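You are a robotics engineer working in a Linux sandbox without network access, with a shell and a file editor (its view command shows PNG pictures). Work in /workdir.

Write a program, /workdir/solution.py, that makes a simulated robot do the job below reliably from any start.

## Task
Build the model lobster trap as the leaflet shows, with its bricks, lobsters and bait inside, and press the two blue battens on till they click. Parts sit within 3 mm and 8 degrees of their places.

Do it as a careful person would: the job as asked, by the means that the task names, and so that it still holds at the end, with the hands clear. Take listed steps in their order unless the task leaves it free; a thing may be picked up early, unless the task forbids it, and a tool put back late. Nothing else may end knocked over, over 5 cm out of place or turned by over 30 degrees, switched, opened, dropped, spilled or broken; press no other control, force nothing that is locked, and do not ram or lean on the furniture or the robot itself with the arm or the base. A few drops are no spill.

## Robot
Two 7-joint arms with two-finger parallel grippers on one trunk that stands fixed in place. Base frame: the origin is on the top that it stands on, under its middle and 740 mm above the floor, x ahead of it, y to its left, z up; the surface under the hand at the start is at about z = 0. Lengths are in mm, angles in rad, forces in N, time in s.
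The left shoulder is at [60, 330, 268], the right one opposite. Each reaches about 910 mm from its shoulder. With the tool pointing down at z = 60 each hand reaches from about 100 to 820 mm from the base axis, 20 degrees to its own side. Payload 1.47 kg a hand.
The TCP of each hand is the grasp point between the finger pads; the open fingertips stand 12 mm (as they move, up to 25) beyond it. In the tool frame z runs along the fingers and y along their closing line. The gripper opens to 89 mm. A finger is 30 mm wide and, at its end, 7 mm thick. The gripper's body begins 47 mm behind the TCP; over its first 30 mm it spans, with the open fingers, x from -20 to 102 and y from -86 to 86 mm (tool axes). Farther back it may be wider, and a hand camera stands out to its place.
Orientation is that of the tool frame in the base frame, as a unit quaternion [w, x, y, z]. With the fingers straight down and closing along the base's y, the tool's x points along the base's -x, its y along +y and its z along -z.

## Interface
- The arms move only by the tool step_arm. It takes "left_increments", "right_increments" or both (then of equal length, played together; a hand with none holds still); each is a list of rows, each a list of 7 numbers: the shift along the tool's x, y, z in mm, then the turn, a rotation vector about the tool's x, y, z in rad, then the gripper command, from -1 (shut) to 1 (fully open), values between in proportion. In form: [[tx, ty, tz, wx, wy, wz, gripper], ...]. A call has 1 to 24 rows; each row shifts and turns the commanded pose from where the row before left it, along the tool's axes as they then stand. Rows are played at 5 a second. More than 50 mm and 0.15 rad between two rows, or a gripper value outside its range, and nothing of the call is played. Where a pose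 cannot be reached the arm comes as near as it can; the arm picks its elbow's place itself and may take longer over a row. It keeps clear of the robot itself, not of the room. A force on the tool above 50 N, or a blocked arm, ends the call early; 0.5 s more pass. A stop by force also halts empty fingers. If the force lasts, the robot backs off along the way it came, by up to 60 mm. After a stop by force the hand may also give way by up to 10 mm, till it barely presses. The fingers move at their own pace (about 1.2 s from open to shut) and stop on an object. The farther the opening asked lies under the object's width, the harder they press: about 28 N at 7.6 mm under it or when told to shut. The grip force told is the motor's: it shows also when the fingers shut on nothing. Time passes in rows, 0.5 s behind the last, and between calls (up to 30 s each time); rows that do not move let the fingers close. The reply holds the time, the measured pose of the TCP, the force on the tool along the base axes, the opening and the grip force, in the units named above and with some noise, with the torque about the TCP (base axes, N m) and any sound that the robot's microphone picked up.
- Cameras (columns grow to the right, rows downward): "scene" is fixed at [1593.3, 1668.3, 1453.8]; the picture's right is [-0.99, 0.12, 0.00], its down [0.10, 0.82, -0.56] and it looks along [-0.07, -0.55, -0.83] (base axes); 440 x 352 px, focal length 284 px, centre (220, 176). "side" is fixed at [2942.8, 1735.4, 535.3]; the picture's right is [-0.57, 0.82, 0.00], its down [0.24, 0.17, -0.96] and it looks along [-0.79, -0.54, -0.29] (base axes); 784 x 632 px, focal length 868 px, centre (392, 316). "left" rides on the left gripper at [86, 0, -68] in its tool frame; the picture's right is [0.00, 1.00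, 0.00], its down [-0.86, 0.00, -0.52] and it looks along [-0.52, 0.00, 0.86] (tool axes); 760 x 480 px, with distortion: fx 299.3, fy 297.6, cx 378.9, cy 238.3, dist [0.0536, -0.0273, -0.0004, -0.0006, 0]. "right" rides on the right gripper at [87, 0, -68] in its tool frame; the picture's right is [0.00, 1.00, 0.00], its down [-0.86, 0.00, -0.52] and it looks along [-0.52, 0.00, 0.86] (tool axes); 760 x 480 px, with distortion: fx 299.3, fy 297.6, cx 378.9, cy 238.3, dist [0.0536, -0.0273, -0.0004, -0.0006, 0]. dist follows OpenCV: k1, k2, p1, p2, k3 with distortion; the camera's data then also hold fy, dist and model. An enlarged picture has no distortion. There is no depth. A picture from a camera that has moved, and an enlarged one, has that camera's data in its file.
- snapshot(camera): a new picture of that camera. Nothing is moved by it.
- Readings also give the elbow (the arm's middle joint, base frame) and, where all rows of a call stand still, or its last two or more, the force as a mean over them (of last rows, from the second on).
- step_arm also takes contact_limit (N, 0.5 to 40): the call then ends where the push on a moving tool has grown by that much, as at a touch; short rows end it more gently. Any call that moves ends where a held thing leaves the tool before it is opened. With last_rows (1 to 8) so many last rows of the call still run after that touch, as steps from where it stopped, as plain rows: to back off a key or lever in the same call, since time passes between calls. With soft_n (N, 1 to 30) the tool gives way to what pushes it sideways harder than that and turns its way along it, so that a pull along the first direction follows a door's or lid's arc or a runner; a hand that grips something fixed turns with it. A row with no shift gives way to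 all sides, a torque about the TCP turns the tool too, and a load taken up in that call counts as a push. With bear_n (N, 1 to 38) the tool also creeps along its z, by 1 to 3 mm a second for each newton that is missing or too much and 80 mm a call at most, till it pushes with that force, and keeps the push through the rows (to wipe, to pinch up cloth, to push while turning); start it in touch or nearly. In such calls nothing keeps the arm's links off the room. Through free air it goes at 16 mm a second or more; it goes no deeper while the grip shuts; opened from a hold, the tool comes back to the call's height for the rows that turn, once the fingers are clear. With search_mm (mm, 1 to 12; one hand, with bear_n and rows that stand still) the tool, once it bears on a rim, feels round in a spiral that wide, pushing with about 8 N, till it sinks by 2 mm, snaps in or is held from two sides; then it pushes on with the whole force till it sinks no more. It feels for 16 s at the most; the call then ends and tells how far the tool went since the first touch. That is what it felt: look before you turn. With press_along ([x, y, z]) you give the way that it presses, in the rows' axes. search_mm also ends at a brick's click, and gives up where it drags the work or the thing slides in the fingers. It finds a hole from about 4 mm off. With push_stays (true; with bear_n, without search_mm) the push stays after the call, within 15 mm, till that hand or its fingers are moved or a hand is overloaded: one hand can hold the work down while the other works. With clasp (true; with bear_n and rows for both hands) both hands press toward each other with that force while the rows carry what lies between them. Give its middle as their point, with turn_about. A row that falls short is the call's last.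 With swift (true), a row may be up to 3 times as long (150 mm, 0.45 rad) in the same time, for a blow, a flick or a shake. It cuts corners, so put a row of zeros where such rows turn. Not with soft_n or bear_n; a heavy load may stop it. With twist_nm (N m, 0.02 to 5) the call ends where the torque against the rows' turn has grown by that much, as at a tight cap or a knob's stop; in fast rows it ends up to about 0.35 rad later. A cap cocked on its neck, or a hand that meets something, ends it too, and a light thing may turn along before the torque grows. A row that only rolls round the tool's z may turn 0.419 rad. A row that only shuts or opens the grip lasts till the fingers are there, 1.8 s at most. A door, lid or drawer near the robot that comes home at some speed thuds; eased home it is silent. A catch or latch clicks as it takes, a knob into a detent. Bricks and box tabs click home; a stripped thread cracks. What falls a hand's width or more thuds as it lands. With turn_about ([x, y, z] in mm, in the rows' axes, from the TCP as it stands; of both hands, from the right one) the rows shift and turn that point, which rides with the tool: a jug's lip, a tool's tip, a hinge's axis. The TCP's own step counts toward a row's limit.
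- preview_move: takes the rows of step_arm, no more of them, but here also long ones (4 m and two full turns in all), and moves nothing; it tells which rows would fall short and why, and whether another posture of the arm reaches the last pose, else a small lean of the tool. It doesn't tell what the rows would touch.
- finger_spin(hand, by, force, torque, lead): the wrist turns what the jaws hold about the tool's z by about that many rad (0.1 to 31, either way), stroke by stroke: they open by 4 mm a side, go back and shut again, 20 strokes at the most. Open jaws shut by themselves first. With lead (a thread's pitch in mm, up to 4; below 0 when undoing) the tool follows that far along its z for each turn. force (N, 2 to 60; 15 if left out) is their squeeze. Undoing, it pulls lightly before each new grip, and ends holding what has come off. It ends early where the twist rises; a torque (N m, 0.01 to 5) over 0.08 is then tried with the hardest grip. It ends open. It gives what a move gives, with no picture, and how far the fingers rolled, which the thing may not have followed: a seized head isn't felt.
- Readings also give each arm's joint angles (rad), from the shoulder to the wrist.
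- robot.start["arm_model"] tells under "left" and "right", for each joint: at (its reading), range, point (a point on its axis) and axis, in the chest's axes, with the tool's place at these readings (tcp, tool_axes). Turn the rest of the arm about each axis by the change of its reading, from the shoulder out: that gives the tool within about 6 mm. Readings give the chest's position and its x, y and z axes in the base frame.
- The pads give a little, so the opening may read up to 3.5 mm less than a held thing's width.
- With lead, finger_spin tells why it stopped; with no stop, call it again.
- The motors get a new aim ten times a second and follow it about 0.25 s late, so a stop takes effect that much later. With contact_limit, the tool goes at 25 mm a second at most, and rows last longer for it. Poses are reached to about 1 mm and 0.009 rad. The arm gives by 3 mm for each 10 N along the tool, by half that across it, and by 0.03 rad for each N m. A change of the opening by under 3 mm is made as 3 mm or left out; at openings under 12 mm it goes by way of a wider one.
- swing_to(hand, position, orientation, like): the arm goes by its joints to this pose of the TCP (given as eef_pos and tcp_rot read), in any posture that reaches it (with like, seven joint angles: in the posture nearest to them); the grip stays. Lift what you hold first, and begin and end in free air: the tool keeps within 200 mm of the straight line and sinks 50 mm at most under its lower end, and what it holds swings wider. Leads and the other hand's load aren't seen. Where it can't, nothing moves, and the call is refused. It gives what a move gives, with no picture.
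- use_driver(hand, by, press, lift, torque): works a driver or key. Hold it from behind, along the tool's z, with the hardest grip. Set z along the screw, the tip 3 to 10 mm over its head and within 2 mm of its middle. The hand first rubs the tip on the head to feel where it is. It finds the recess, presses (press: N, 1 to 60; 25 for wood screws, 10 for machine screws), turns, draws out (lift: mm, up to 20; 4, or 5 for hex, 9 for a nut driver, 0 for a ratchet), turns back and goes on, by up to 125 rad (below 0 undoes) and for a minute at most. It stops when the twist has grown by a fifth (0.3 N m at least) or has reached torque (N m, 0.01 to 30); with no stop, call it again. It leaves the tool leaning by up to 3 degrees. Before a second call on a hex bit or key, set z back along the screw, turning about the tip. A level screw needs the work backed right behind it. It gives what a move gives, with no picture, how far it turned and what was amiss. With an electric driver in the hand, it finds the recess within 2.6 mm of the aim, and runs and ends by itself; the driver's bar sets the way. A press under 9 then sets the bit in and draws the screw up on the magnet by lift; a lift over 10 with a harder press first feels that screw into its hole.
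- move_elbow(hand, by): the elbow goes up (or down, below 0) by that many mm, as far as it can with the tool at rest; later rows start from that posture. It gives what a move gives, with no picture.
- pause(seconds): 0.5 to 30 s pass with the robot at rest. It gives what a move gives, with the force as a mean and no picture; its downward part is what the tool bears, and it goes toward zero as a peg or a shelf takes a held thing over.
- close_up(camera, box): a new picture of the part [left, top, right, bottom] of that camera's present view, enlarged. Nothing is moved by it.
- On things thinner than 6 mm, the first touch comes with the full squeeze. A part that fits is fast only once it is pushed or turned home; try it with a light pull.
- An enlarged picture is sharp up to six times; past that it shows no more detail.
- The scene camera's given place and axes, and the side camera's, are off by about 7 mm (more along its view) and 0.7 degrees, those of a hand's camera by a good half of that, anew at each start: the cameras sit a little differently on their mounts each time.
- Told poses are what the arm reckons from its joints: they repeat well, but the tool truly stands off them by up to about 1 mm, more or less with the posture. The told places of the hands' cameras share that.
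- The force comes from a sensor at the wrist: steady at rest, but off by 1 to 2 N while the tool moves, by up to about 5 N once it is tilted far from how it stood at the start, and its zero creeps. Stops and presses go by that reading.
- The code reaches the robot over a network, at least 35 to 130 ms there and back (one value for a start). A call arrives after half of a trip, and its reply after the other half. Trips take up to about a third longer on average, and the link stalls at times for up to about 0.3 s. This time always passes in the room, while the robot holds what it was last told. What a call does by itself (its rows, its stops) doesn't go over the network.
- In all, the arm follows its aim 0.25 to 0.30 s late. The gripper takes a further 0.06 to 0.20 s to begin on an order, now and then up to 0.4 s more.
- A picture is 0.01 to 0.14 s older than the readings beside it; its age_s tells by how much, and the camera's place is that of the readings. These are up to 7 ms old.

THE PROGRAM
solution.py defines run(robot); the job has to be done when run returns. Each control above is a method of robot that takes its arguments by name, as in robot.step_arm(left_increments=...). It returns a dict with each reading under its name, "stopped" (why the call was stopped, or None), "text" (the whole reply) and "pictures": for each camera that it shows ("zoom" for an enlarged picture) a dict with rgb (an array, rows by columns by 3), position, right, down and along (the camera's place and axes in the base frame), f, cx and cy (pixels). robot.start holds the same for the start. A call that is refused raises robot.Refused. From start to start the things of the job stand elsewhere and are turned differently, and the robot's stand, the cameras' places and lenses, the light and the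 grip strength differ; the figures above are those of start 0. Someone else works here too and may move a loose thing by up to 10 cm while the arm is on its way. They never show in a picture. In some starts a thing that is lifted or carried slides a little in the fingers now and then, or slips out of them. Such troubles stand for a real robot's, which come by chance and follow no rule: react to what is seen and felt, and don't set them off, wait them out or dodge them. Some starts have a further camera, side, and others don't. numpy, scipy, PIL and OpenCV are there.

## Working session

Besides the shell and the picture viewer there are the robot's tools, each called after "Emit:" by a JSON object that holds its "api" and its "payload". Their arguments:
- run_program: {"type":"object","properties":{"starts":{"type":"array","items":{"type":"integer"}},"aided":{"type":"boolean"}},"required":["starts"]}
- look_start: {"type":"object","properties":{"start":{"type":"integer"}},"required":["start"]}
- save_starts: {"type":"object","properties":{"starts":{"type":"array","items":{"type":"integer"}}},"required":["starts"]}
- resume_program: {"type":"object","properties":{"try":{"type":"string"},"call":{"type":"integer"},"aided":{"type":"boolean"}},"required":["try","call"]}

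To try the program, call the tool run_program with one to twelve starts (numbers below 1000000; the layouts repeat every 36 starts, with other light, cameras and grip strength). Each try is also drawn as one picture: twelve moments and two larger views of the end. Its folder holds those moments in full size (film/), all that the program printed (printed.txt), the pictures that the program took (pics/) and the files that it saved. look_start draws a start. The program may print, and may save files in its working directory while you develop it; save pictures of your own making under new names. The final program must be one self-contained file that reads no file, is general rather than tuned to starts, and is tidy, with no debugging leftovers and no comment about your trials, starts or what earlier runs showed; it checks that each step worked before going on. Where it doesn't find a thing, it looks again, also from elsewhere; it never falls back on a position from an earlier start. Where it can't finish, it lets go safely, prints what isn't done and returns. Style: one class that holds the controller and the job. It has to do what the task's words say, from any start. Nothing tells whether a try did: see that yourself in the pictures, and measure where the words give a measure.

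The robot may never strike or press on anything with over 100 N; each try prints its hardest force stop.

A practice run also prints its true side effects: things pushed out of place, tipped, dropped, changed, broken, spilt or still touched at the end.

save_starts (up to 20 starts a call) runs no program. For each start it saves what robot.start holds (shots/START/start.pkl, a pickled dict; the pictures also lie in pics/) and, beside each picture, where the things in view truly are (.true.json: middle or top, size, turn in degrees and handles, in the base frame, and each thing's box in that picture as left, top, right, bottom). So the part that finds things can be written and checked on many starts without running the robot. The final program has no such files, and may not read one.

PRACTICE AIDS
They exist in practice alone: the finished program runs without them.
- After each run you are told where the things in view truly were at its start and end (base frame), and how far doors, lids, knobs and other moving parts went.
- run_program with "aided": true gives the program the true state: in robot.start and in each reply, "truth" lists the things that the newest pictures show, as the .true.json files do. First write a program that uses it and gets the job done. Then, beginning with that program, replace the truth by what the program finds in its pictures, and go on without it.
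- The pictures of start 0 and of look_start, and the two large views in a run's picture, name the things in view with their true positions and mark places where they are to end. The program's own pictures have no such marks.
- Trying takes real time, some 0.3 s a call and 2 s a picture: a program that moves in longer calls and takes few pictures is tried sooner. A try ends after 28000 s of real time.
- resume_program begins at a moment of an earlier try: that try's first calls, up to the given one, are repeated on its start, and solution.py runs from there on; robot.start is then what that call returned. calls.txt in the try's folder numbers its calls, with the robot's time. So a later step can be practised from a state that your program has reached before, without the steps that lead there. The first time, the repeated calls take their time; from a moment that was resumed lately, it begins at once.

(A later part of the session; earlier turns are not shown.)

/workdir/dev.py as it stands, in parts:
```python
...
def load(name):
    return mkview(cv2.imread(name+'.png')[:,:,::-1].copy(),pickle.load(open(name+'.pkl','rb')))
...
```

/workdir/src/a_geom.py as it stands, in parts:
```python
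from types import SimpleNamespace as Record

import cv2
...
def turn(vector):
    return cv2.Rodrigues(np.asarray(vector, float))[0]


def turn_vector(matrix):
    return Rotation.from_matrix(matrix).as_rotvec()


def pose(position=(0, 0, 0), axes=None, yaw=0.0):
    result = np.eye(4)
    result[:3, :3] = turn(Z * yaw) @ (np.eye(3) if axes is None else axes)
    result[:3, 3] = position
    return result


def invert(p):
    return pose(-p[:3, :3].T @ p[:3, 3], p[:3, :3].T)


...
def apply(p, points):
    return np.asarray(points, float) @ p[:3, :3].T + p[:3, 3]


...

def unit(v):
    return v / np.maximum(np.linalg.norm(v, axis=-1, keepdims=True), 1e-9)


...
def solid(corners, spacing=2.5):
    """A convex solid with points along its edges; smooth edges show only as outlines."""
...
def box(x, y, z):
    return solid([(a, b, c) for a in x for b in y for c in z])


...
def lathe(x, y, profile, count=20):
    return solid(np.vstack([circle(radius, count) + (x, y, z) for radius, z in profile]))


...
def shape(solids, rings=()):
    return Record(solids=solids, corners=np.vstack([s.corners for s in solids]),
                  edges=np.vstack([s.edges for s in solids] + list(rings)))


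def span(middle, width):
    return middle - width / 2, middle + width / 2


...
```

View /workdir/runs/008_start0/topz.png

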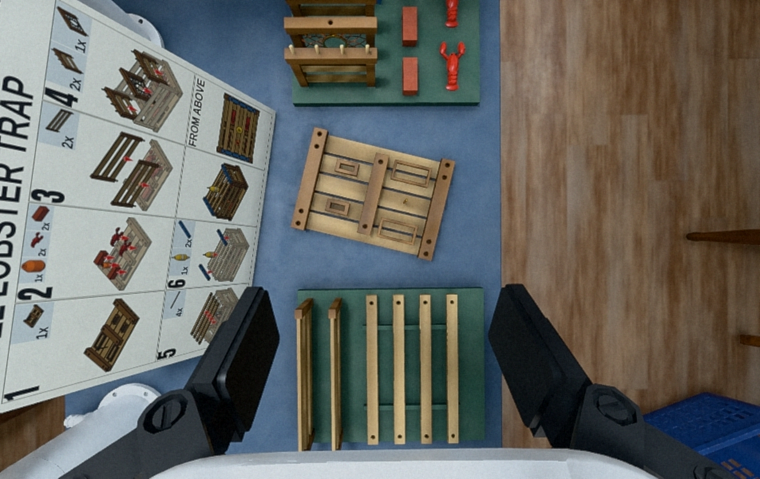

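View /workdir/start0/pics/000_side.png

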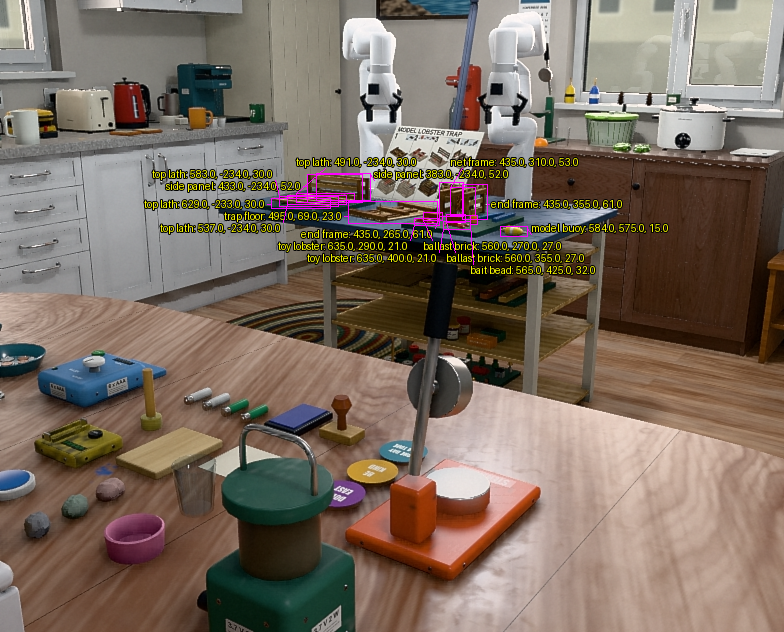

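```bash
cd /workdir && cat meas_parts.py truthsum.py; cat shots/0/pics/000_scene.true.json | head -c 5000; python3 -c "
import pickle
s=pickle.load(open('shots/0/start.pkl','rb'))
print(s.keys()); print(s['arm_model']); print(s['text'])
"; ls runs/005_start0 runs/006_start0
```

```text
from meas_floor import *
def lath(d):
    g=Record(**d); return [((-g.l,g.l),(-g.w,g.w),(0,g.t))],[],[(s*g.h,0,g.t,g.r) for s in(-1,1)]
def panel(d):
    g=Record(**d); B=[(span(s*g.px,g.pw),(-g.pt,g.pt),(0,g.ph)) for s in(-1,1)]
    for a,b in((g.a0,g.a1),(g.b0,g.b1),(g.c0,g.c1)): B.append(((-g.px+g.pw/2,g.px-g.pw/2),(-g.st,g.st),(a,b)))
    return B,[],[]
def endf(d):
    g=Record(**d); B=[(span(s*g.px,g.pw),(-g.pt,g.pt),(0,g.t0)) for s in(-1,1)]+[((-g.tl,g.tl),(-g.tw,g.tw),(g.t0,g.t1))]
    for a,b in((g.a0,g.a1),(g.b0,g.b1)): B.append(((-g.px+g.pw/2,g.px-g.pw/2),(-g.st,g.st),(a,b)))
    return B,[(x,0,[(g.r,g.t1),(g.r,g.z-2),(g.r2,g.z)]) for x in(-g.x2,-g.x1,g.x1,g.x2)],[]
def batten(d):
    g=Record(**d); return [((-g.l,g.l),(-g.w,g.w),(0,g.t))],[],[(x,0,g.t,g.r) for x in(-g.x2,-g.x1,g.x1,g.x2)]
R=lambda ns:[load('runs/006_start0/'+n) for n in ns.split()]
def show(views,form,P,out):
    ims=[np.pad(draw(v,[(form,w) for w in P]),((0,9),(0,9),(0,0)))[:480,:760] for v in views[:4]]
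    cv2.imwrite(out,np.vstack([np.hstack(ims[:2]),np.hstack(ims[2:])]))
SP=[3,3,2,2,1.5,1.5,1,1,1,.7,.7,.5,.5,.4,.4,.3,.3]
if __name__=='__main__':
    cam=np.array([-5.2,.5,-3,-.003,.009,.009]); cs=[1,1,1,.003,.003,.003]
    V=R('p0z p1z p2z p2za p0 p1 p2'); y=np.pi/2
    D,P,cam2,form=bundle(dict(l=128,w=9,t=8,h=115,r=3.6),lath,V,[pose((x-1,-234,26),yaw=y) for x in(491,537,583,629)],cam,SP,cs,[2,2,.3,.002,.002,.01],groups=[0,1,2,2,0,1,2],viewsig=[.3,.3,.3,.001,.001,.001])
    V=R('p0z p0za p1za p2z p1z p0 p1 p2')
    D,P,cam2,form=bundle(dict(px=115,pw=14,pt=5.5,ph=80,st=2.5,a0=6,a1=22,b0=35,b1=51,c0=64,c1=80),panel,V,[pose((x-1,-234,18),yaw=y) for x in(383,433)],cam2,SP,cs,[2,2,.3,.002,.002,.01],groups=[0,0,1,2,1,0,1,2],viewsig=[.3,.3,.3,.001,.001,.001])
    show(V,form,P,'v/a.png')
    V=R('e0z e1z s1zd s2zc e1zb e0 e1 s0 s1'); st=pickle.load(open('shots/0/start.pkl','rb'))['pictures']['left']; V.append(mkview(st['rgb'],st))
    net=shape([box((-68,68),(-8,8),(0,82))]); oth=lambda i:[(net,pose((435,310,18)),0)]
    D=dict(px=58,pw=16,pt=7,t0=68,t1=82,tl=68,tw=8,st=2.5,a0=8,a1=22,b0=36,b1=50,r=3,r2=1.8,z=98,x1=19,x2=56)
    P=[pose((435,yy,18)) for yy in(265,355)]
    _,P,cam,form=bundle(D,endf,V,P,np.zeros(6),[5,5,4,4,3,3,2,2,2,1,1],[4,4,4,.01,.01,.01],[1,1,.3,.002,.002,.005],fixed=list(D),others=oth)
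    D,P,cam,form=bundle(D,endf,V,P,cam,SP,[4,4,4,.01,.01,.01],[1,1,.3,.002,.002,.005],others=oth,groups=[0,1,3,4,1,0,1,2,3,5],viewsig=[.3,.3,.3,.001,.001,.001],fixed=['tl'])
    show(V,form,P,'v/b.png')
import json,glob,pickle,sys
for s in range(36):
    seen={}
    for f in glob.glob(f'shots/{s}/pics/*.true.json'):
        for t in json.load(open(f))['things']:
            seen[(t['name'],tuple(t['centre']))]=t
    st=pickle.load(open(f'shots/{s}/start.pkl','rb'))
    print('==',s,list(st['pictures']),st['left_eef_pos'],st['right_eef_pos'],st['chest position'])
    by={}
    for (n,c),t in sorted(seen.items()):
        by.setdefault(n,[]).append('(%d,%d,%d y%d)'%(*c,t['yaw']))
    print('   ','; '.join(n+' '+''.join(v) for n,v in by.items()))
{"time_s": 0.0, "things": [{"name": "trap floor", "centre": [495.0, 69.0, 23.0], "size": [258.0, 180.0, 46.0], "yaw": 166.0, "tilt": 0, "foot_top_z": [0.0, 46.0], "box": [318, 85, 355, 105]}, {"name": "side panel", "centre": [433.0, -234.0, 52.0], "size": [244.0, 11.0, 92.0], "yaw": 90.0, "tilt": 0, "foot_top_z": [6.0, 98.0], "box": [325, 52, 340, 79]}, {"name": "side panel", "centre": [383.0, -234.0, 52.0], "size": [244.0, 11.0, 92.0], "yaw": 90.0, "tilt": 0, "foot_top_z": [6.0, 98.0], "box": [331, 51, 346, 78]}, {"name": "top lath", "centre": [629.0, -233.0, 30.0], "size": [256.0, 18.0, 8.0], "yaw": 90.0, "tilt": 0, "foot_top_z": [26.0, 34.0], "box": [302, 60, 314, 80]}, {"name": "top lath", "centre": [583.0, -234.0, 30.0], "size": [256.0, 18.0, 8.0], "yaw": 90.0, "tilt": 0, "foot_top_z": [26.0, 34.0], "box": [308, 59, 320, 80]}, {"name": "top lath", "centre": [537.0, -234.0, 30.0], "size": [256.0, 18.0, 8.0], "yaw": 90.0, "tilt": 0, "foot_top_z": [26.0, 34.0], "box": [313, 59, 325, 79]}, {"name": "top lath", "centre": [491.0, -234.0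, 30.0], "size": [256.0, 18.0, 8.0], "yaw": 90.0, "tilt": 0, "foot_top_z": [26.0, 34.0], "box": [318, 59, 331, 79]}, {"name": "end frame", "centre": [435.0, 265.0, 61.0], "size": [16.0, 136.0, 110.0], "yaw": 90.0, "tilt": 0, "foot_top_z": [6.0, 116.0], "box": [345, 100, 369, 113]}, {"name": "end frame", "centre": [435.0, 355.0, 61.0], "size": [16.0, 136.0, 110.0], "yaw": 90.0, "tilt": 0, "foot_top_z": [6.0, 116.0], "box": [350, 109, 374, 122]}, {"name": "net frame", "centre": [435.0, 310.0, 53.0], "size": [16.0, 136.0, 94.0], "yaw": 90.0, "tilt": 0, "foot_top_z": [6.0, 100.0], "box": [348, 106, 371, 117]}, {"name": "ballast brick", "centre": [560.0, 270.0, 27.0], "size": [56.0, 24.0, 18.0], "yaw": 90.0, "tilt": 0, "foot_top_z": [18.0, 36.0], "box": [335, 109, 342, 116]}, {"name": "toy lobster", "centre": [635.0, 290.0, 21.0], "size": [82.0, 43.0, 24.0], "yaw": 90.0, "tilt": 0, "foot_top_z": [9.0, 33.0]}, {"name": "ballast brick", "centre": [560.0, 355.0, 27.0], "size": [56.0, 24.0, 18.0], "yaw": 90.0, "tilt": 0, "foot_top_z": [18.0, 36.0], "box": [339, 117, 346, 125]}, {"name": "toy lobster", "centre": [635.0, 400.0, 21.0], "size": [82.0, 43.0, 24.0], "yaw": 90.0, "tilt": 0, "foot_top_z": [9.0, 33.0]}, {"name": "bait bead", "centre": [565.0, 425.0, 32.0], "size": [24.0, 24.0, 28.0], "yaw": 90.0, "tilt": 0, "foot_top_z": [18.0, 46.0]}, {"name": "model buoy", "centre": [584.0, 575.0, 15.0], "size": [30.0, 30.0, 90.0], "yaw": 179.0, "tilt": 90, "foot_top_z": [-2.0, 32.0], "box": [347, 141, 354, 152]}]}dict_keys(['stopped', 'text', 'time_s', 'left_eef_pos', 'left_tcp_rot', 'left_ft_force', 'left_wrist_torque', 'left_finger_gap', 'left_gripper_force', 'left_joint angles', 'left_elbow', 'right_eef_pos', 'right_tcp_rot', 'right_ft_force', 'right_wrist_torque', 'right_finger_gap',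 'right_gripper_force', 'right_joint angles', 'right_elbow', 'chest position', 'chest axes', 'pictures', 'arm_model'])
{'left': {'at': [-0.69674, -0.40387, 0.3365, 2.12756, 0.13073, 1.39888, 2.73196], 'range': [[-3.05433, 3.05433], [-2.02458, 2.05949], [-3.05433, 3.05433], [-0.05236, 3.15905], [-3.05433, 3.05433], [-1.65806, 3.10669], [-3.05433, 3.05433]], 'point': [[60.0, 330.0, 0.0], [60.0, 330.0, 0.0], [-28.3, 256.1, 269.5], [17.8, 272.0, 288.9], [343.6, 401.9, 306.1], [343.6, 401.9, 306.1], [413.3, 432.1, 209.1]], 'axis': [[0.0, 0.0, -1.0], [-0.6418, 0.7669, 0.0], [0.3014, 0.2522, -0.9195], [-0.3729, 0.9188, 0.1298], [-0.9043, -0.3912, 0.171], [-0.3968, 0.9179, 0.0013], [0.0005, -0.0012, 1.0]], 'slides': [False, False, False, False, False, False, False], 'tcp': [413.2, 432.3, 59.3], 'tool_axes': [[-1.0, 0.0017, 0.0005], [0.0017, 1.0, 0.0012], [-0.0005, 0.0012, -1.0]]}, 'right': {'at': [0.44122, 0.1412, 0.2632, 1.61967, -0.03316, 1.38649, -2.42985], 'range': [[-3.05433, 3.05433], [-2.02458, 2.05949], [-3.05433, 3.05433], [-0.05236, 3.15905], [-3.05433, 3.05433], [-1.65806, 3.10669], [-3.05433, 3.05433]], 'point': [[60.0, -330.0, 0.0], [60.0, -330.0, 0.0], [97.3, -312.4, 290.1], [136.8, -278.6, 283.0], [405.1, -52.4, 296.1], [405.1, -52.4, 296.1], [462.5, -2.7, 199.0]], 'axis': [[0.0, 0.0, 1.0], [-0.427, 0.9042, 0.0], [0.1272, 0.0601, 0.9901], [-0.6452, 0.7631, 0.0366], [0.7462, 0.6398, -0.1841], [-0.6503, 0.7597, 0.004], [-0.0033, 0.0024, -1.0]], 'slides': [False, False, False, False, False, False, False], 'tcp': [462.0, -2.4, 49.2], 'tool_axes': [[-1.0, 0.0037, 0.0033], [0.0037, 1.0, 0.0024], [-0.0033, 0.0024, -1.0]]}}
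time_s: 0.0
left_eef_pos: [413.2, 432.2, 327.1]
left_tcp_rot: [0.0, 0.001, 1.0, 0.001]
left_ft_force: [0.0, 0.0, 0.0]
left_wrist_torque: [0.0, 0.0, 0.0]
left_finger_gap: 88.8
left_gripper_force: 0.0
left_joint angles: [-0.696, -0.403, 0.337, 2.128, 0.131, 1.4, 2.731]
left_elbow: [18.1, 272.1, 557.0]
right_eef_pos: [462.1, -2.5, 317.2]
right_tcp_rot: [-0.002, 0.002, 1.0, 0.001]
right_ft_force: [0.0, 0.0, 0.0]
right_wrist_torque: [0.0, 0.0, 0.0]
right_finger_gap: 88.8
right_gripper_force: 0.0
right_joint angles: [0.442, 0.141, 0.264, 1.62, -0.033, 1.386, -2.429]
right_elbow: [136.9, -279.0, 551.0]
chest position: [0.2, 0.0, 267.9]
chest axes: [[1.0, 0.0, 0.0], [0.0, 1.0, 0.0], [0.0, 0.0, 1.0]]
runs/005_start0:
a1.pkl
a1.png
a2.pkl
a2.png
a2z0.pkl
a2z0.png
a2z1.pkl
a2z1.png
a2z2.pkl
a2z2.png
a2z3.pkl
a2z3.png
calls.txt
film
film.png
pics
printed.txt
solution.py

runs/006_start0:
calls.txt
e0.pkl
e0.png
e0z.pkl
e0z.png
e1.pkl
e1.png
e1z.pkl
e1z.png
e1zb.pkl
e1zb.png
f0.pkl
f0.png
f0z.pkl
f0z.png
f1.pkl
f1.png
f1z.pkl
f1z.png
f2.pkl
f2.png
f2z.pkl
f2z.png
f2z0.pkl
f2z0.png
f2z1.pkl
f2z1.png
f2z2.pkl
f2z2.png
f2z3.pkl
f2z3.png
f2z4.pkl
f2z4.png
f3.pkl
f3.png
f3z.pkl
f3z.png
f4.pkl
f4.png
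f4z.pkl
f4z.png
film
film.png
p0.pkl
p0.png
p0z.pkl
p0z.png
p0za.pkl
p0za.png
p1.pkl
p1.png
p1z.pkl
p1z.png
p1za.pkl
p1za.png
p2.pkl
p2.png
p2z.pkl
p2z.png
p2za.pkl
p2za.png
pics
printed.txt
s0.pkl
s0.png
s0za.pkl
s0za.png
s0zb.pkl
s0zb.png
s0zc.pkl
s0zc.png
s1.pkl
s1.png
s1za.pkl
s1za.png
s1zb.pkl
s1zb.png
s1zc.pkl
s1zc.png
s1zd.pkl
s1zd.png
s2.pkl
s2.png
s2za.pkl
s2za.png
s2zb.pkl
s2zb.png
s2zc.pkl
s2zc.png
solution.py
```

```bash
cd /workdir && python3 grid.py v/m1.png 2 runs/008_start0/enda.png runs/008_start0/neta.png runs/008_start0/loba.png runs/008_start0/lobb.png && python3 grid.py v/m2.png 2 runs/006_start0/s0za.png runs/006_start0/s0zb.png runs/006_start0/s0zc.png runs/006_start0/e1zb.png && cat grid.py
```

```text
import cv2,sys,numpy as np
out,cols=sys.argv[1],int(sys.argv[2]); fs=sys.argv[3:]
I=[]
for f in fs:
    im=cv2.imread(f); c=np.zeros((480,760,3),np.uint8)
    s=min(760/im.shape[1],480/im.shape[0],1); 
    if s<1: im=cv2.resize(im,None,fx=s,fy=s,interpolation=cv2.INTER_AREA)
    c[:im.shape[0],:im.shape[1]]=im[:480,:760]; cv2.putText(c,f.split('/')[-1],(5,18),0,.6,(0,255,255),1); I.append(c)
while len(I)%cols: I.append(np.zeros_like(I[0]))
cv2.imwrite(out,np.vstack([np.hstack(I[i:i+cols]) for i in range(0,len(I),cols)]))
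```

View /workdir/v/m1.png

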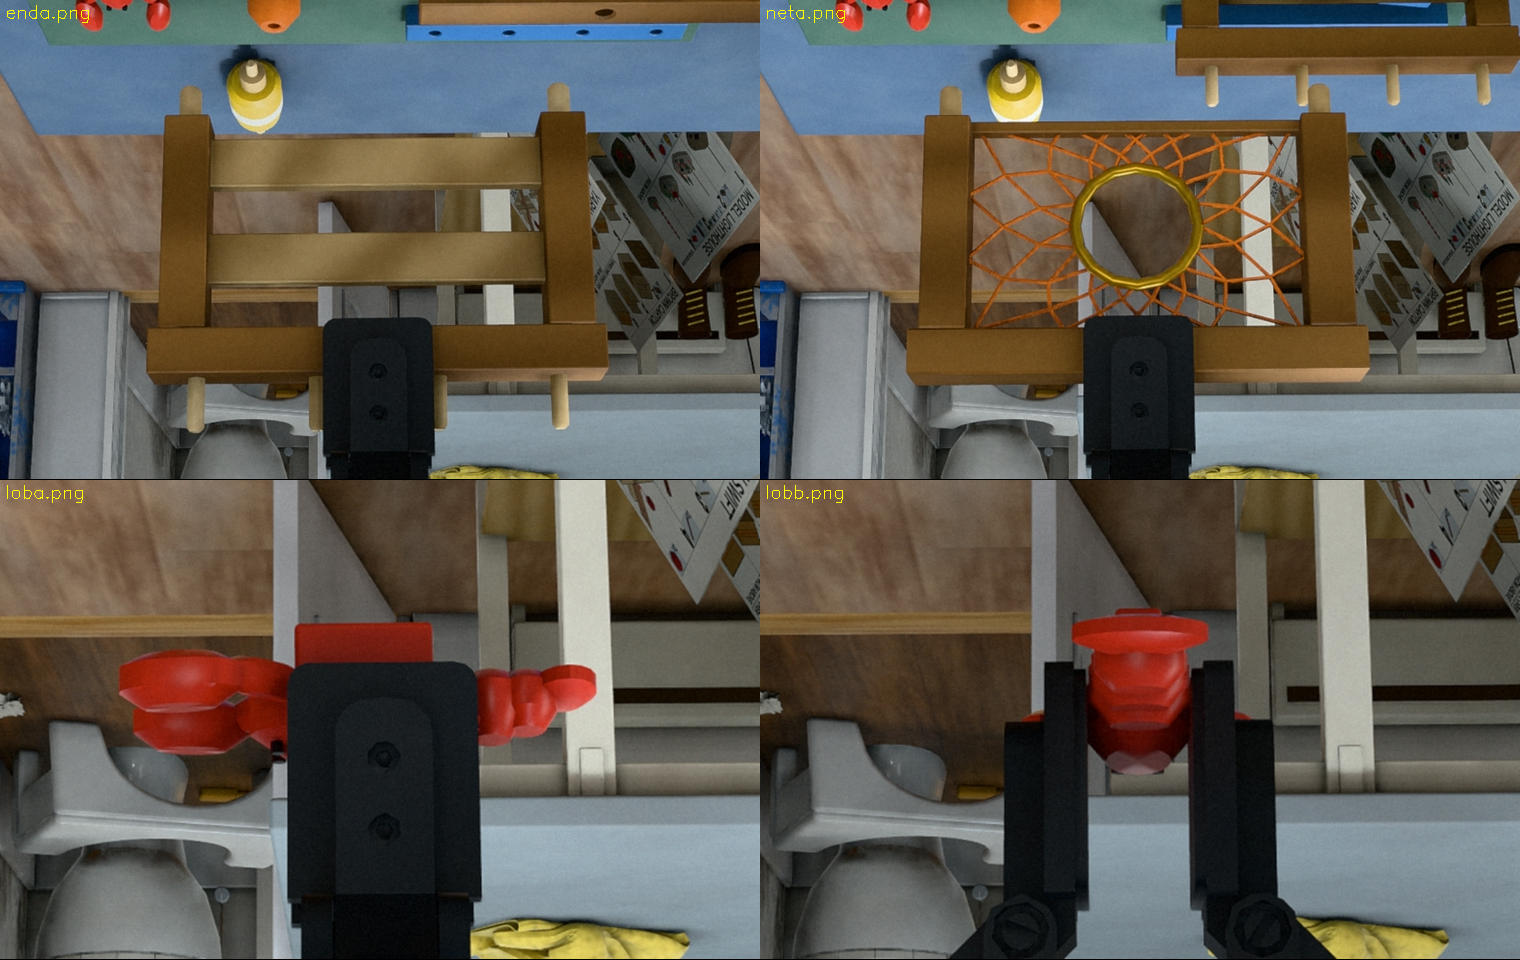

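View /workdir/v/m2.png

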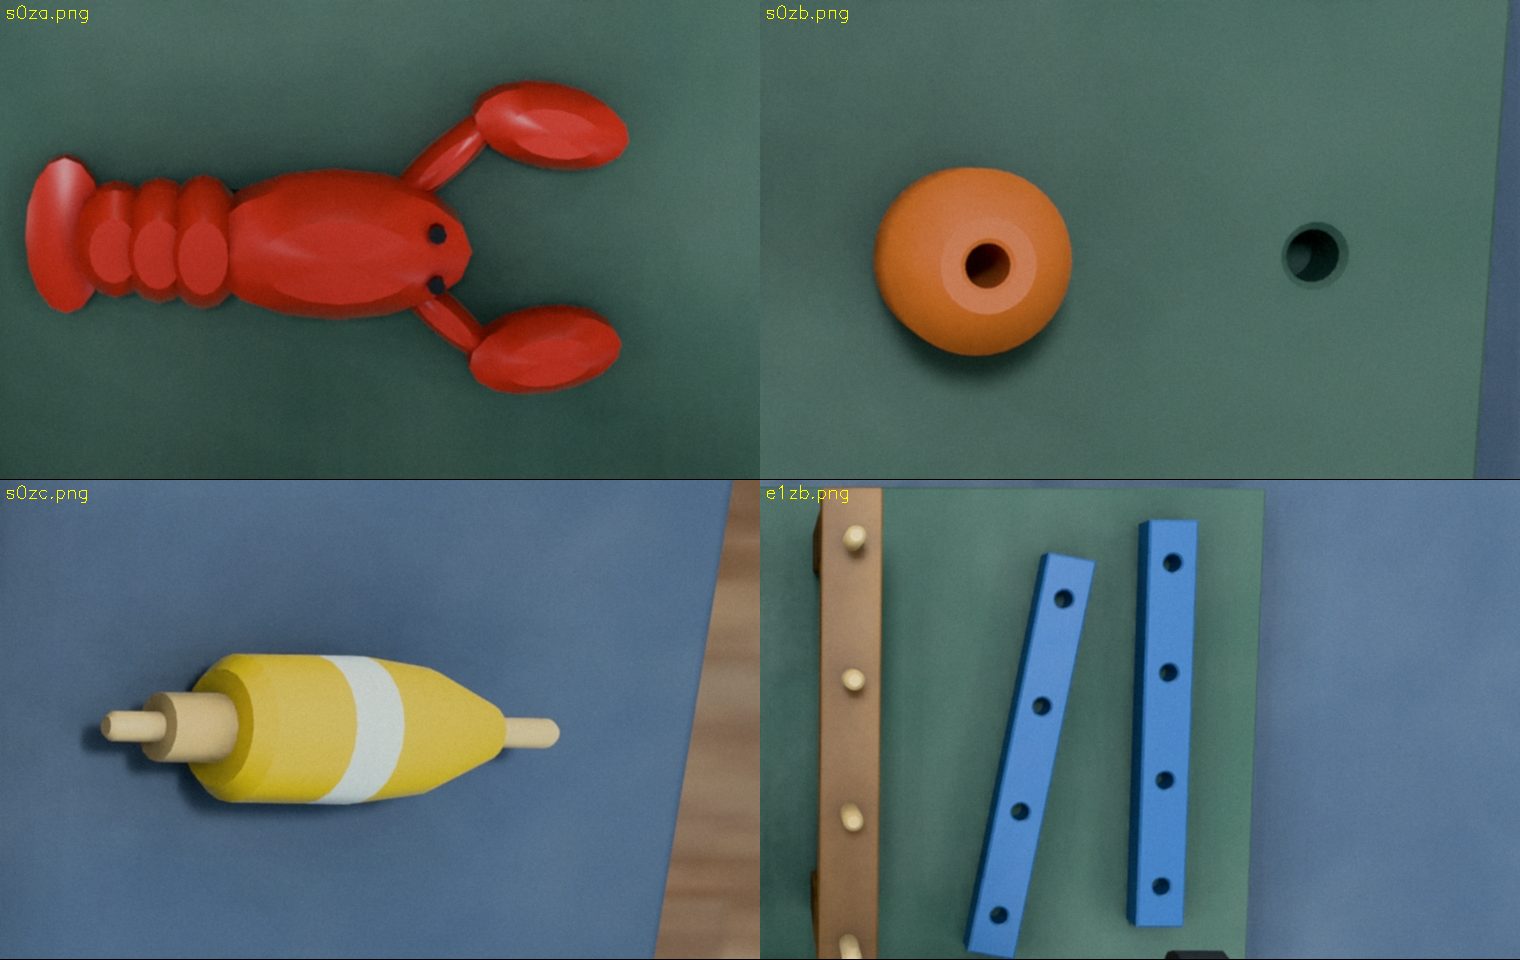

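```bash
cd /workdir && df -h . | tail -1; ls -la runs/008_start0/pics | head -12; head -c 900 runs/008_start0/calls.txt; echo; cat runs/008_start0/pics/$(ls runs/008_start0/pics | grep json | sed -n 6p); echo; sed -n 1,12p runs/008_start0/printed.txt | cut -c1-330; python3 -c "
import pickle
print({k:v for k,v in pickle.load(open('runs/008_start0/topz.pkl','rb')).items() if k not in('tools','tool')})
print({k:v for k,v in pickle.load(open('runs/008_start0/top.pkl','rb')).items() if k not in('tools','tool')})"; which pyflakes flake8 pycodestyle ruff; python3 --version
```

```text
/dev/vda        252G  1.8G   80G   3% /
total 11848
drwxr-xr-x 2 agent agent   4096 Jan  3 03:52 .
drwxr-xr-x 4 agent agent   4096 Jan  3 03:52 ..
-rw-r--r-- 1 agent agent    272 Jan  1  1970 000_left.json
-rw-r--r-- 1 agent agent 522385 Jan  1  1970 000_left.png
-rw-r--r-- 1 agent agent    272 Jan  1  1970 000_right.json
-rw-r--r-- 1 agent agent 570789 Jan  1  1970 000_right.png
-rw-r--r-- 1 agent agent    196 Jan  1  1970 000_scene.json
-rw-r--r-- 1 agent agent 301108 Jan  1  1970 000_scene.png
-rw-r--r-- 1 agent agent    196 Jan  1  1970 000_side.json
-rw-r--r-- 1 agent agent 751375 Jan  1  1970 000_side.png
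-rw-r--r-- 1 agent agent    270 Jan  1  1970 004_right.json
1 3.1 s step_arm
2 6.1 s step_arm
3 6.2 s snapshot
4 6.4 s close_up
5 9.2 s step_arm
6 12.3 s step_arm
7 13.4 s step_arm
8 15.3 s step_arm
9 17.1 s step_arm
10 17.2 s close_up
11 19.1 s step_arm
12 19.2 s close_up
13 22.3 s step_arm
14 22.4 s close_up
15 22.5 s snapshot
16 23.8 s step_arm
17 26.8 s step_arm
18 28.9 s step_arm
19 30.2 s step_arm
20 31.6 s step_arm
21 33.3 s step_arm
22 35.1 s step_arm
23 38.2 s step_arm
24 38.2 s close_up
25 38.4 s snapshot
26 41.5 s step_arm
27 41.6 s close_up
28 43.4 s step_arm
29 45.5 s step_arm
30 47.9 s step_arm
31 49.4 s step_arm
32 51.0 s step_arm
33 52.5 s step_arm
34 54.4 s step_arm
35 57.3 s step_arm
36 58.5 s step_arm
37 60.0 s step_arm
38 61.7 s step_arm
39 63.4 s step_arm
40 66.5 s step_arm
41 66.6 s close_up
42 66.7 s snapshot
43 69.8 s step_arm
44 69.9 s close_up
45 71.6 s step_arm
46 73.7 s step_arm
47 76.1 s step_arm
48 77.6 s step_arm
49
{"position": [501.8, -0.4, 520.9], "right": [1.0, -0.0028, -0.0034], "down": [-0.0028, -1.0, -0.0012], "along": [-0.0034, 0.0013, -1.0], "f": 287.2, "cx": 376.7, "cy": 236.8, "age_s": 0.037}
1 go left [500 400 300] err [ 0.4  0.3 -0.6] [-0.     0.003 -0.   ] q [-0.463, -0.115, 0.286, 1.957, 0.033, 1.3, 1.384] F [-0.5, 0.3, -0.1] t 3.1 dt 2.7 None 88.8 []
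2 go right [500.  -38.8 417. ] err [ 0.2 -0.6  0.1] [ 0.     0.006 -0.001] q [0.267, -0.014, 0.105, 1.649, 0.524, 1.328, -1.278] F [0.0, 0.5, 0.0] t 6.1 dt 2.8 None 88.8 []
5 go right [ 520 -200  330] err [-0.5 -0.3 -0.3] [ 0.004 -0.004 -0.004] q [0.159, -0.01, 0.113, 1.763, 0.005, 1.384, 0.101] F [-0.2, -0.3, 0.5] t 9.2 dt 2.9 None 88.8 []
6 go right [ 520 -200  330] err [-0.7 -0.2 -0.4] [ 0.001  0.004 -0.003] q [0.155, -0.003, 0.119, 1.752, 0.002, 1.395, 1.674] F [-0.3, -0.5, 0.1] t 12.3 dt 2.9 None 88.8 []
7 go right [ 520 -200  330] err [-0.7 -0.2 -0.5] [0.001 0.004 0.003] q [0.155, -0.003, 0.119, 1.752, 0.003, 1.395, 1.843] F [0.0, -0.5, 0.2] t 13.4 dt 1.5 None 88.8 []
8 go right [520.  -46.2 349.6] err [0.4 0.2 0.4] [0.    0.003 0.001] q [0.168, -0.003, 0.12, 1.887, 0.815, 1.15, 1.552] F [0.3, 1.7, 0.1] t 15.3 dt 1.9 None 88.8 []
9 go left [520 250 200] err [-0.5 -0.2 -0.1] [-0.     0.003  0.001] q [-0.29, 0.023, 0.466, 2.1, -0.012, 1.025, 1.754] F [-0.1, 0.4, -0.2] t 17.1 dt 1.8 None 88.8 []
11 grip -0.5 22.4 0.0 [519.5, 250.3, 199.9] [-0.1, 0.5, -0.3]
13 go left [520 250 200] err [ 0.  -0.2 -0.2] [-0.002 -0.004 -0.004] q [-0.283, 0.021, 0.457, 2.105, -0.009, 1.016, 0.176] F [0.1, 0.4, -0.3] t 22.3 dt 2.7 None 22.4 []
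16 grip 0 44.5 0.2 [519.9, 249.8, 199.8] [0.2, 0.4, -0.4]
17 go left [635 400 220] err [ 0.  -0.8  0.2] [-0.004 -0.001  0.003] q [-0.33, 0.384, 0.255, 1.574, -0.096, 1.194, 1.515] F [0.2, 0.5, 0.1] t 26.8 dt 3.2 None 44.5 []
18 go left [635 400  60] err [-0.3  0.2 -0.4] [-0.004 -0.001  0.001] q [-0.323, 0.579, 0.229, 1.763, -0.166, 0.817, 1.557] F [-0.2, 0.4, -0.2] t 28.9 dt 2.4 None 44.5 []
{'position': array([ 5.018e+02, -4.000e-01,  5.209e+02]), 'right': array([ 1.    , -0.0028, -0.0034]), 'down': array([-0.0028, -1.    , -0.0012]), 'along': array([-0.0034,  0.0013, -1.    ]), 'f': 287.2, 'cx': 376.7, 'cy': 236.8, 'age_s': 0.037, 'hand': 'right', 'gap': 88.8, 'q': [0.267, -0.014, 0.105, 1.649, 0.524, 1.328, -1.278]}
{'position': array([ 5.019e+02, -5.000e-01,  5.209e+02]), 'right': array([ 1.    , -0.0036, -0.0036]), 'down': array([-0.0036, -1.    , -0.0014]), 'along': array([-0.0036,  0.0015, -1.    ]), 'f': 299.3, 'cx': 378.9, 'cy': 238.3, 'fy': 297.6, 'dist': array([ 0.0536, -0.0273, -0.0004, -0.0006,  0.    ]), 'model': 'radial', 'age_s': 0.041, 'hand': 'right', 'gap': 88.8, 'q': [0.267, -0.014, 0.105, 1.649, 0.524, 1.328, -1.278]}
Python 3.13.15which: no pyflakes in (/usr/local/sbin:/usr/local/bin:/usr/sbin:/usr/bin:/sbin:/bin)
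which: no flake8 in (/usr/local/sbin:/usr/local/bin:/usr/sbin:/usr/bin:/sbin:/bin)
which: no pycodestyle in (/usr/local/sbin:/usr/local/bin:/usr/sbin:/usr/bin:/sbin:/bin)
which: no ruff in (/usr/local/sbin:/usr/local/bin:/usr/sbin:/usr/bin:/sbin:/bin)
```

```bash
cd /workdir && python3 grid.py v/m1.png 2 runs/008_start0/g0.png runs/008_start0/g1.png runs/008_start0/g2.png runs/008_start0/endown.png
```

```text
(no output)
```

View /workdir/v/m1.png

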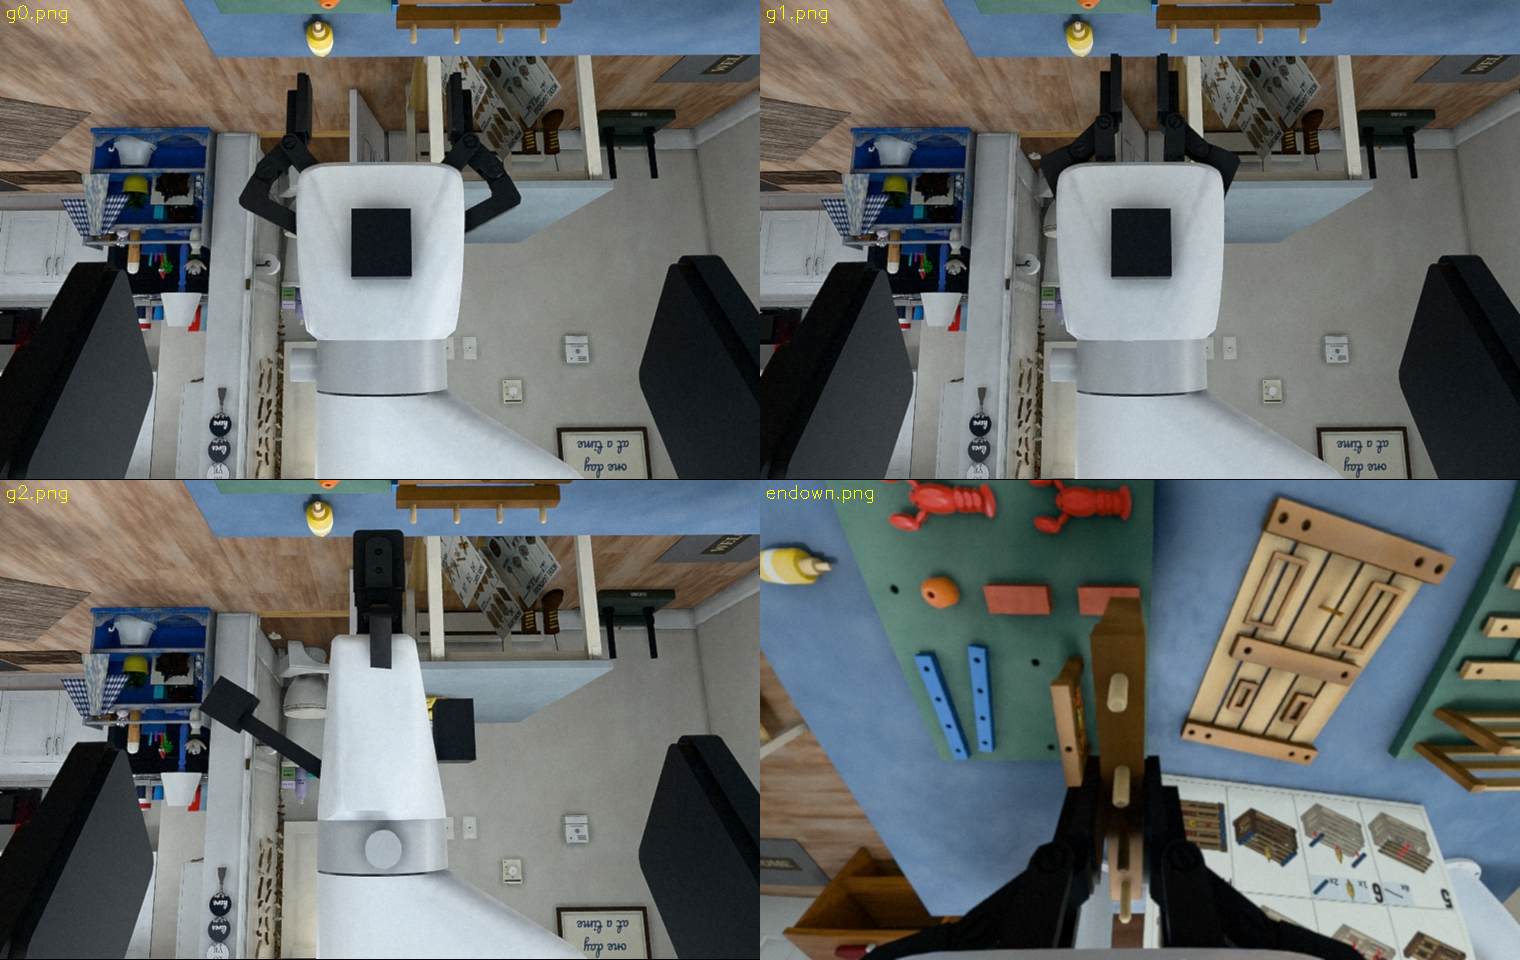

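```bash
cd /workdir && cat > src/c_arm.py <<'EOF'


# ---------------------------------------------------------------- the gripper (tool axes) and the arm

OPEN = 88.8
CAMERA = pose((86.5, 0, -68), turn(Y * -0.544) @ turn(Z * np.pi / 2))


def tip_depth(gap):
    """How far the fingertips stand beyond the TCP."""
    return np.sqrt(55 ** 2 - (gap / 2 - 9) ** 2) - 30


@lru_cache(maxsize=64)
def finger_solids(gap, opened):
    """The two fingers, with the room they sweep between two openings."""
    inner, outer, low, high = gap / 2, opened / 2, tip_depth(gap), tip_depth(opened)
    solids = []
    for side in (-1, 1):
        outline = [(x, side * y, z) for y in (inner, outer + 7.5)
                   for x, z in ((-16, high - 45), (16, high - 45), (-16, low - 2.5), (16, low - 2.5), (-13.5, low),
                                (13.5, low))]
        solids += [solid(outline), box((-9, 9), (side * (inner + 7), side * (outer + 14.5)), (high - 45, low - 7.5))]
    return solids


@lru_cache(maxsize=64)
def body_solids(gap):
    half, tip = gap / 2, tip_depth(gap)
    knuckle = min(half + 47, 86)
    solids = [solid([(a * x, b * y, z) for a in (-1, 1) for b in (-1, 1) for x, y, z in ((23, 50, -44), (39, 47, -150))]),
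              box((-56, -28), (-20, 20), (-120, -78)), lathe(0, 0, [(42, -185), (42, -150)], 10)]
    for side in (-1, 1):
        solids.append(solid([(x, side * y, z) for x in (-7, 7) for y, z in (
            (half + 14, tip - 38), (knuckle, tip - 64), (knuckle, tip - 82), (45, -90), (half + 8, tip - 50))]))
        solids.append(solid([(x, side * y, z) for x in (-15, 15) for y, z in (
            (half + 2, tip - 44), (half + 19, tip - 39), (half + 22, tip - 52), (32, -58), (9, -50))]))
    return solids


CAMERA_SOLIDS = [solid(apply(CAMERA, box((-14, 14), (-13, 13), (-26, 0)).corners) - X * 7),
                 solid([(x, y, z + dz) for x, z in ((78, -88), (33, -120)) for y in (-6, 6) for dz in (-6, 6)])]


@lru_cache(maxsize=64)
def hand_shape(gap):
    return shape(finger_solids(gap, gap) + body_solids(gap))


@lru_cache(maxsize=64)
def hand_points(gap, opened):
    """Points on the fingers, and points on the rest of the hand."""
    return surface(finger_solids(gap, opened), 3.0), surface(body_solids(opened) + CAMERA_SOLIDS, 9.0)


def arm_of(model, chest):
    """An arm's joints in the base frame, at the readings of its model."""
    return Record(at=np.array(model["at"]), range=np.array(model["range"]), points=apply(chest, model["point"]),
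                  axes=unit(np.array(model["axis"]) @ chest[:3, :3].T),
                  tool=chest @ pose(model["tcp"], upright(np.transpose(model["tool_axes"]))))


def arm_state(arm, joints):
    """Tool poses, points on the joints and their axes, for rows of joint angles."""
    moved = np.tile(np.eye(4), (len(joints), 1, 1))
    steps = Rotation.from_rotvec(((joints - arm.at)[..., None] * arm.axes).reshape(-1, 3)).as_matrix()
    steps = steps.reshape(-1, 7, 3, 3)
    points, axes = np.zeros((2, len(joints), 7, 3))
    for k in range(7):
        points[:, k] = moved[:, :3, :3] @ arm.points[k] + moved[:, :3, 3]
        axes[:, k] = moved[:, :3, :3] @ arm.axes[k]
        moved[:, :3, :3] = moved[:, :3, :3] @ steps[:, k]
        moved[:, :3, 3] = points[:, k] - moved[:, :3, :3] @ arm.points[k]
    return moved @ arm.tool, points, axes


def leeway(arm, joints):
    """How far (rad) rows of joint angles are from the stops, a stretched elbow and a straight wrist."""
    return np.min([(joints - arm.range[:, 0]).min(-1), (arm.range[:, 1] - joints).min(-1), joints[..., 3] - 0.5,
                   np.abs(joints[..., 5]) - 0.1], axis=0)


def postures(arm, targets):
    """Joint angles with the elbow on top for tool poses, and their leeway (below 0 where out of reach)."""
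    offset = targets[:, :3, 3] - 150 * targets[:, :3, 2] - arm.points[1]
    joints = np.tile([0, 0.2, 0, 1.7, 0, 1.3, 0], (len(targets), 1))
    joints[:, 0] = np.arctan2(offset[:, 1], offset[:, 0]) * arm.axes[0, 2]
    free = [0, 1, 3, 4, 5]
    for _ in range(16):
        tools, points, axes = arm_state(arm, joints)
        along = tools[:, None, :3, 2]
        miss = np.c_[(targets - tools)[:, :3, 3] / 300, (targets - tools)[:, :3, 2]]
        slope = np.concatenate([np.cross(axes, tools[:, None, :3, 3] - points) / 300, np.cross(axes, along)], 2)[:, free]
        step = np.linalg.solve(slope @ slope.transpose(0, 2, 1) + 2e-3 * np.eye(5), slope @ miss[..., None])[..., 0]
        joints[:, free] += step / np.maximum(1, np.abs(step).max(1, keepdims=True) / 0.35)
    tools, _, axes = arm_state(arm, joints)
    joints[:, 6] = np.arctan2((np.cross(tools[:, :3, 0], targets[:, :3, 0]) * axes[:, 6]).sum(1),
                              (tools[:, :3, 0] * targets[:, :3, 0]).sum(1))
    return joints, np.where(np.abs(miss).max(1) < 0.005, leeway(arm, joints), -1)


def follow(arm, joints, path):
    """The joint angles along a path when the joints move as little as they can; None if the arm can't follow."""
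    result = []
    for target in path:
        for _ in range(3):
            (tool,), (points,), (axes,) = arm_state(arm, joints[None])
            miss = np.r_[(target - tool)[:3, 3] / 300, turn_vector(target[:3, :3] @ tool[:3, :3].T)]
            slope = np.c_[np.cross(axes, tool[:3, 3] - points) / 300, axes]
            joints = joints + slope @ np.linalg.solve(slope.T @ slope + 2e-4 * np.eye(6), miss)
        if np.abs(miss).max() > 0.01:
            return None
        result.append(joints)
    return np.array(result)


HAND_BALLS = np.array([(0, 0, -165, 55), (0, 0, -105, 62), (0, 45, -62, 45), (0, -45, -62, 45), (87, 0, -80, 26),
                       (55, 0, -105, 20), (0, 28, -10, 38), (0, -28, -10, 38)], float)


def link_balls(arm, joints):
    """Balls (x, y, z, radius) that cover the links from the shoulder to the wrist, for rows of joint angles."""
    _, points, axes = arm_state(arm, joints)
    lengthwise = axes[:, 4] * ((points[:, 3] - points[:, 4]) * axes[:, 4]).sum(1, keepdims=True)
    chain = [points[:, 1], points[:, 2], points[:, 3], points[:, 4] + 0.8 * lengthwise, points[:, 4], points[:, 6]]
    return np.stack([np.c_[a + (b - a) * (n + 1) / count, np.full(len(a), radius)]
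                     for a, b, count, radius in zip(chain, chain[1:], (5, 1, 2, 5, 2), (72, 72, 65, 62, 58))
                     for n in range(count)], 1)


def ball_gap(first, second):
    """The least distance between each row of balls and one set of balls."""
    apart = np.linalg.norm(first[..., None, :3] - second[:, :3], axis=-1)
    return (apart - first[..., None, 3] - second[:, 3]).min((-1, -2))


def glide(start, end, step, winding=0):
    """Poses from start to end in even rows; winding adds whole turns to the roll about the tool's z."""
    axis = np.cross(start[:3, 2], end[:3, 2])
    tilt = unit(axis) * np.arctan2(np.linalg.norm(axis), start[:3, 2] @ end[:3, 2])
    rest = (turn(tilt) @ start[:3, :3]).T @ end[:3, :3]
    roll = np.arctan2(rest[1, 0], rest[0, 0]) + 2 * np.pi * winding
    way = end[:3, 3] - start[:3, 3]
    count = int(np.ceil(max(np.linalg.norm(way) / step, np.hypot(np.linalg.norm(tilt), roll) / 0.14, 1)))
    return [pose(start[:3, 3] + way * t, turn(tilt * t) @ start[:3, :3] @ turn(Z * roll * t))
            for t in np.arange(1, count + 1) / count]


def looking(point, distance, heading, elevation, raised=0.0):
    """The tool pose whose camera sees a point from that way, by the angle raised above the picture's middle."""
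    def ray(slope):
        return np.array([np.cos(heading) * np.cos(slope), np.sin(heading) * np.cos(slope), -np.sin(slope)])

    along, right = ray(elevation + raised), np.array([-np.sin(heading), np.cos(heading), 0])
    return pose(point - distance * ray(elevation), np.c_[right, np.cross(along, right), along]) @ invert(CAMERA)
EOF
python3 - <<'EOF'
import re
s=open('/workdir/src/a_geom.py').read()
s=s.replace("from types import SimpleNamespace as Record\n","from functools import lru_cache\nfrom types import SimpleNamespace as Record\n")
s=s.replace('''def unit(v):''','''def upright(axes):
    """The nearest true rotation."""
    left, _, right = np.linalg.svd(np.asarray(axes, float))
    return left @ right


def unit(v):''')
s=s.replace('''def span(middle''','''def surface(solids, spacing):
    """Points spread over the faces of solids."""
    points = []
    for part in solids:
        for a, b, c in part.corners[ConvexHull(part.corners).simplices]:
            count = int(max(np.linalg.norm(u - v) for u, v in ((a, b), (b, c), (c, a))) / spacing) + 1
            i, j = np.triu_indices(count + 1)
            points.append(a + np.outer(i / count, b - a) + np.outer(1 - j / count, c - a))
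    points = np.vstack([part.corners for part in solids] + points)
    return points[np.unique(np.floor(points / spacing), axis=0, return_index=True)[1]]


def span(middle''')
open('/workdir/src/a_geom.py','w').write(s)
EOF
cat > t_arm.py <<'EOF'
import pickle,time
exec(open('src/a_geom.py').read()+open('src/c_arm.py').read())
np.set_printoptions(precision=3,suppress=True,linewidth=170)
print(CAMERA)
st=pickle.load(open('shots/0/start.pkl','rb'))
chest=pose(st['chest position'],np.transpose(st['chest axes']))
print([len(p) for p in hand_points(24,34)])
for h,s in(('left',1),('right',-1)):
    arm=arm_of(st['arm_model'][h],chest)
    T=np.array([looking(np.array([500,s*260,0.]),520,np.radians(-s*a),np.radians(70),0.1) for a in(30,120,210,300)])
    t=time.time(); q,l=postures(arm,T); print(T[:,:3,3],q,l,time.time()-t)
    j=q[0]
    for a,b in zip(T,T[1:]):
        t=time.time(); r=follow(arm,j,glide(a,b,45)); j=r[-1]; print(j,len(r),time.time()-t)
    T=np.array([pose((x,s*330,50),np.diag([-1.,1,-1]),np.pi) for x in range(250,820,40)]); q,l=postures(arm,T); print(l)
    t=time.time(); postures(arm,np.tile(T,(100,1,1))); print(time.time()-t)
print(link_balls(arm,np.array([st['right_joint angles']]))[0])
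EOF
python3 t_arm.py
```

```text
[[  0.     -0.856  -0.518  86.5  ]
 [  1.      0.      0.      0.   ]
 [  0.     -0.518   0.856 -68.   ]
 [  0.      0.      0.      1.   ]]
[1610, 1089]
[[400.536 317.426 398.433]
 [557.426 359.464 398.433]
 [599.464 202.574 398.433]
 [442.574 160.536 398.433]] [[ 0.126 -0.202  0.     1.739 -0.118  1.876  2.724]
 [ 0.063 -0.037  0.     1.651 -0.268  1.4    1.139]
 [ 0.195  0.046  0.     1.588  0.1    1.229 -0.349]
 [ 0.248 -0.134  0.     1.712  0.284  1.643 -1.837]] [0.33  1.151 1.088 1.212] 0.003178834915161133
[ 0.178 -0.037 -0.112  1.651 -0.272  1.401  1.143] 12 0.006175518035888672
[ 0.243  0.047 -0.05   1.588  0.103  1.229 -0.351] 12 0.005892515182495117
[ 0.299 -0.134 -0.047  1.712  0.278  1.641 -1.832] 12 0.005800724029541016
[-0.058  0.076  0.209  0.343  0.391  0.419  0.459  0.508  0.566  0.633  0.71   0.803  0.727  0.323 -1.   ]
0.06326746940612793
[[ 400.536 -317.426  398.433]
 [ 557.426 -359.464  398.433]
 [ 599.464 -202.574  398.433]
 [ 442.574 -160.536  398.433]] [[ 0.126 -0.202  0.     1.739 -0.118  1.876  2.724]
 [ 0.063 -0.037  0.     1.651 -0.267  1.4    1.139]
 [ 0.195  0.046  0.     1.588  0.1    1.229 -0.349]
 [ 0.247 -0.134  0.     1.712  0.284  1.643 -1.838]] [0.33  1.151 1.088 1.212] 0.0029163360595703125
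[ 0.178 -0.037 -0.112  1.651 -0.272  1.401  1.143] 12 0.0060803890228271484
[ 0.243  0.046 -0.05   1.588  0.103  1.229 -0.351] 12 0.005902767181396484
[ 0.299 -0.134 -0.047  1.712  0.278  1.641 -1.832] 12 0.005814075469970703
[-0.058  0.076  0.209  0.343  0.391  0.419  0.459  0.508  0.566  0.633  0.71   0.802  0.728  0.324 -1.   ]
0.059822797775268555
[[  67.647 -326.479  325.922   72.   ]
 [  75.094 -322.958  383.943   72.   ]
 [  82.54  -319.437  441.965   72.   ]
 [  89.987 -315.917  499.987   72.   ]
 [  97.434 -312.396  558.008   72.   ]
 [ 136.882 -278.532  550.92    72.   ]
 [ 168.766 -253.033  582.687   65.   ]
 [ 200.65  -227.534  614.454   65.   ]
 [ 241.485 -192.409  604.36    62.   ]
 [ 282.32  -157.283  594.265   62.   ]
 [ 323.155 -122.158  584.171   62.   ]
 [ 363.99   -87.033  574.076   62.   ]
 [ 404.824  -51.907  563.982   62.   ]
 [ 433.493  -26.993  515.447   58.   ]
 [ 462.162   -2.078  466.911   58.   ]]
```

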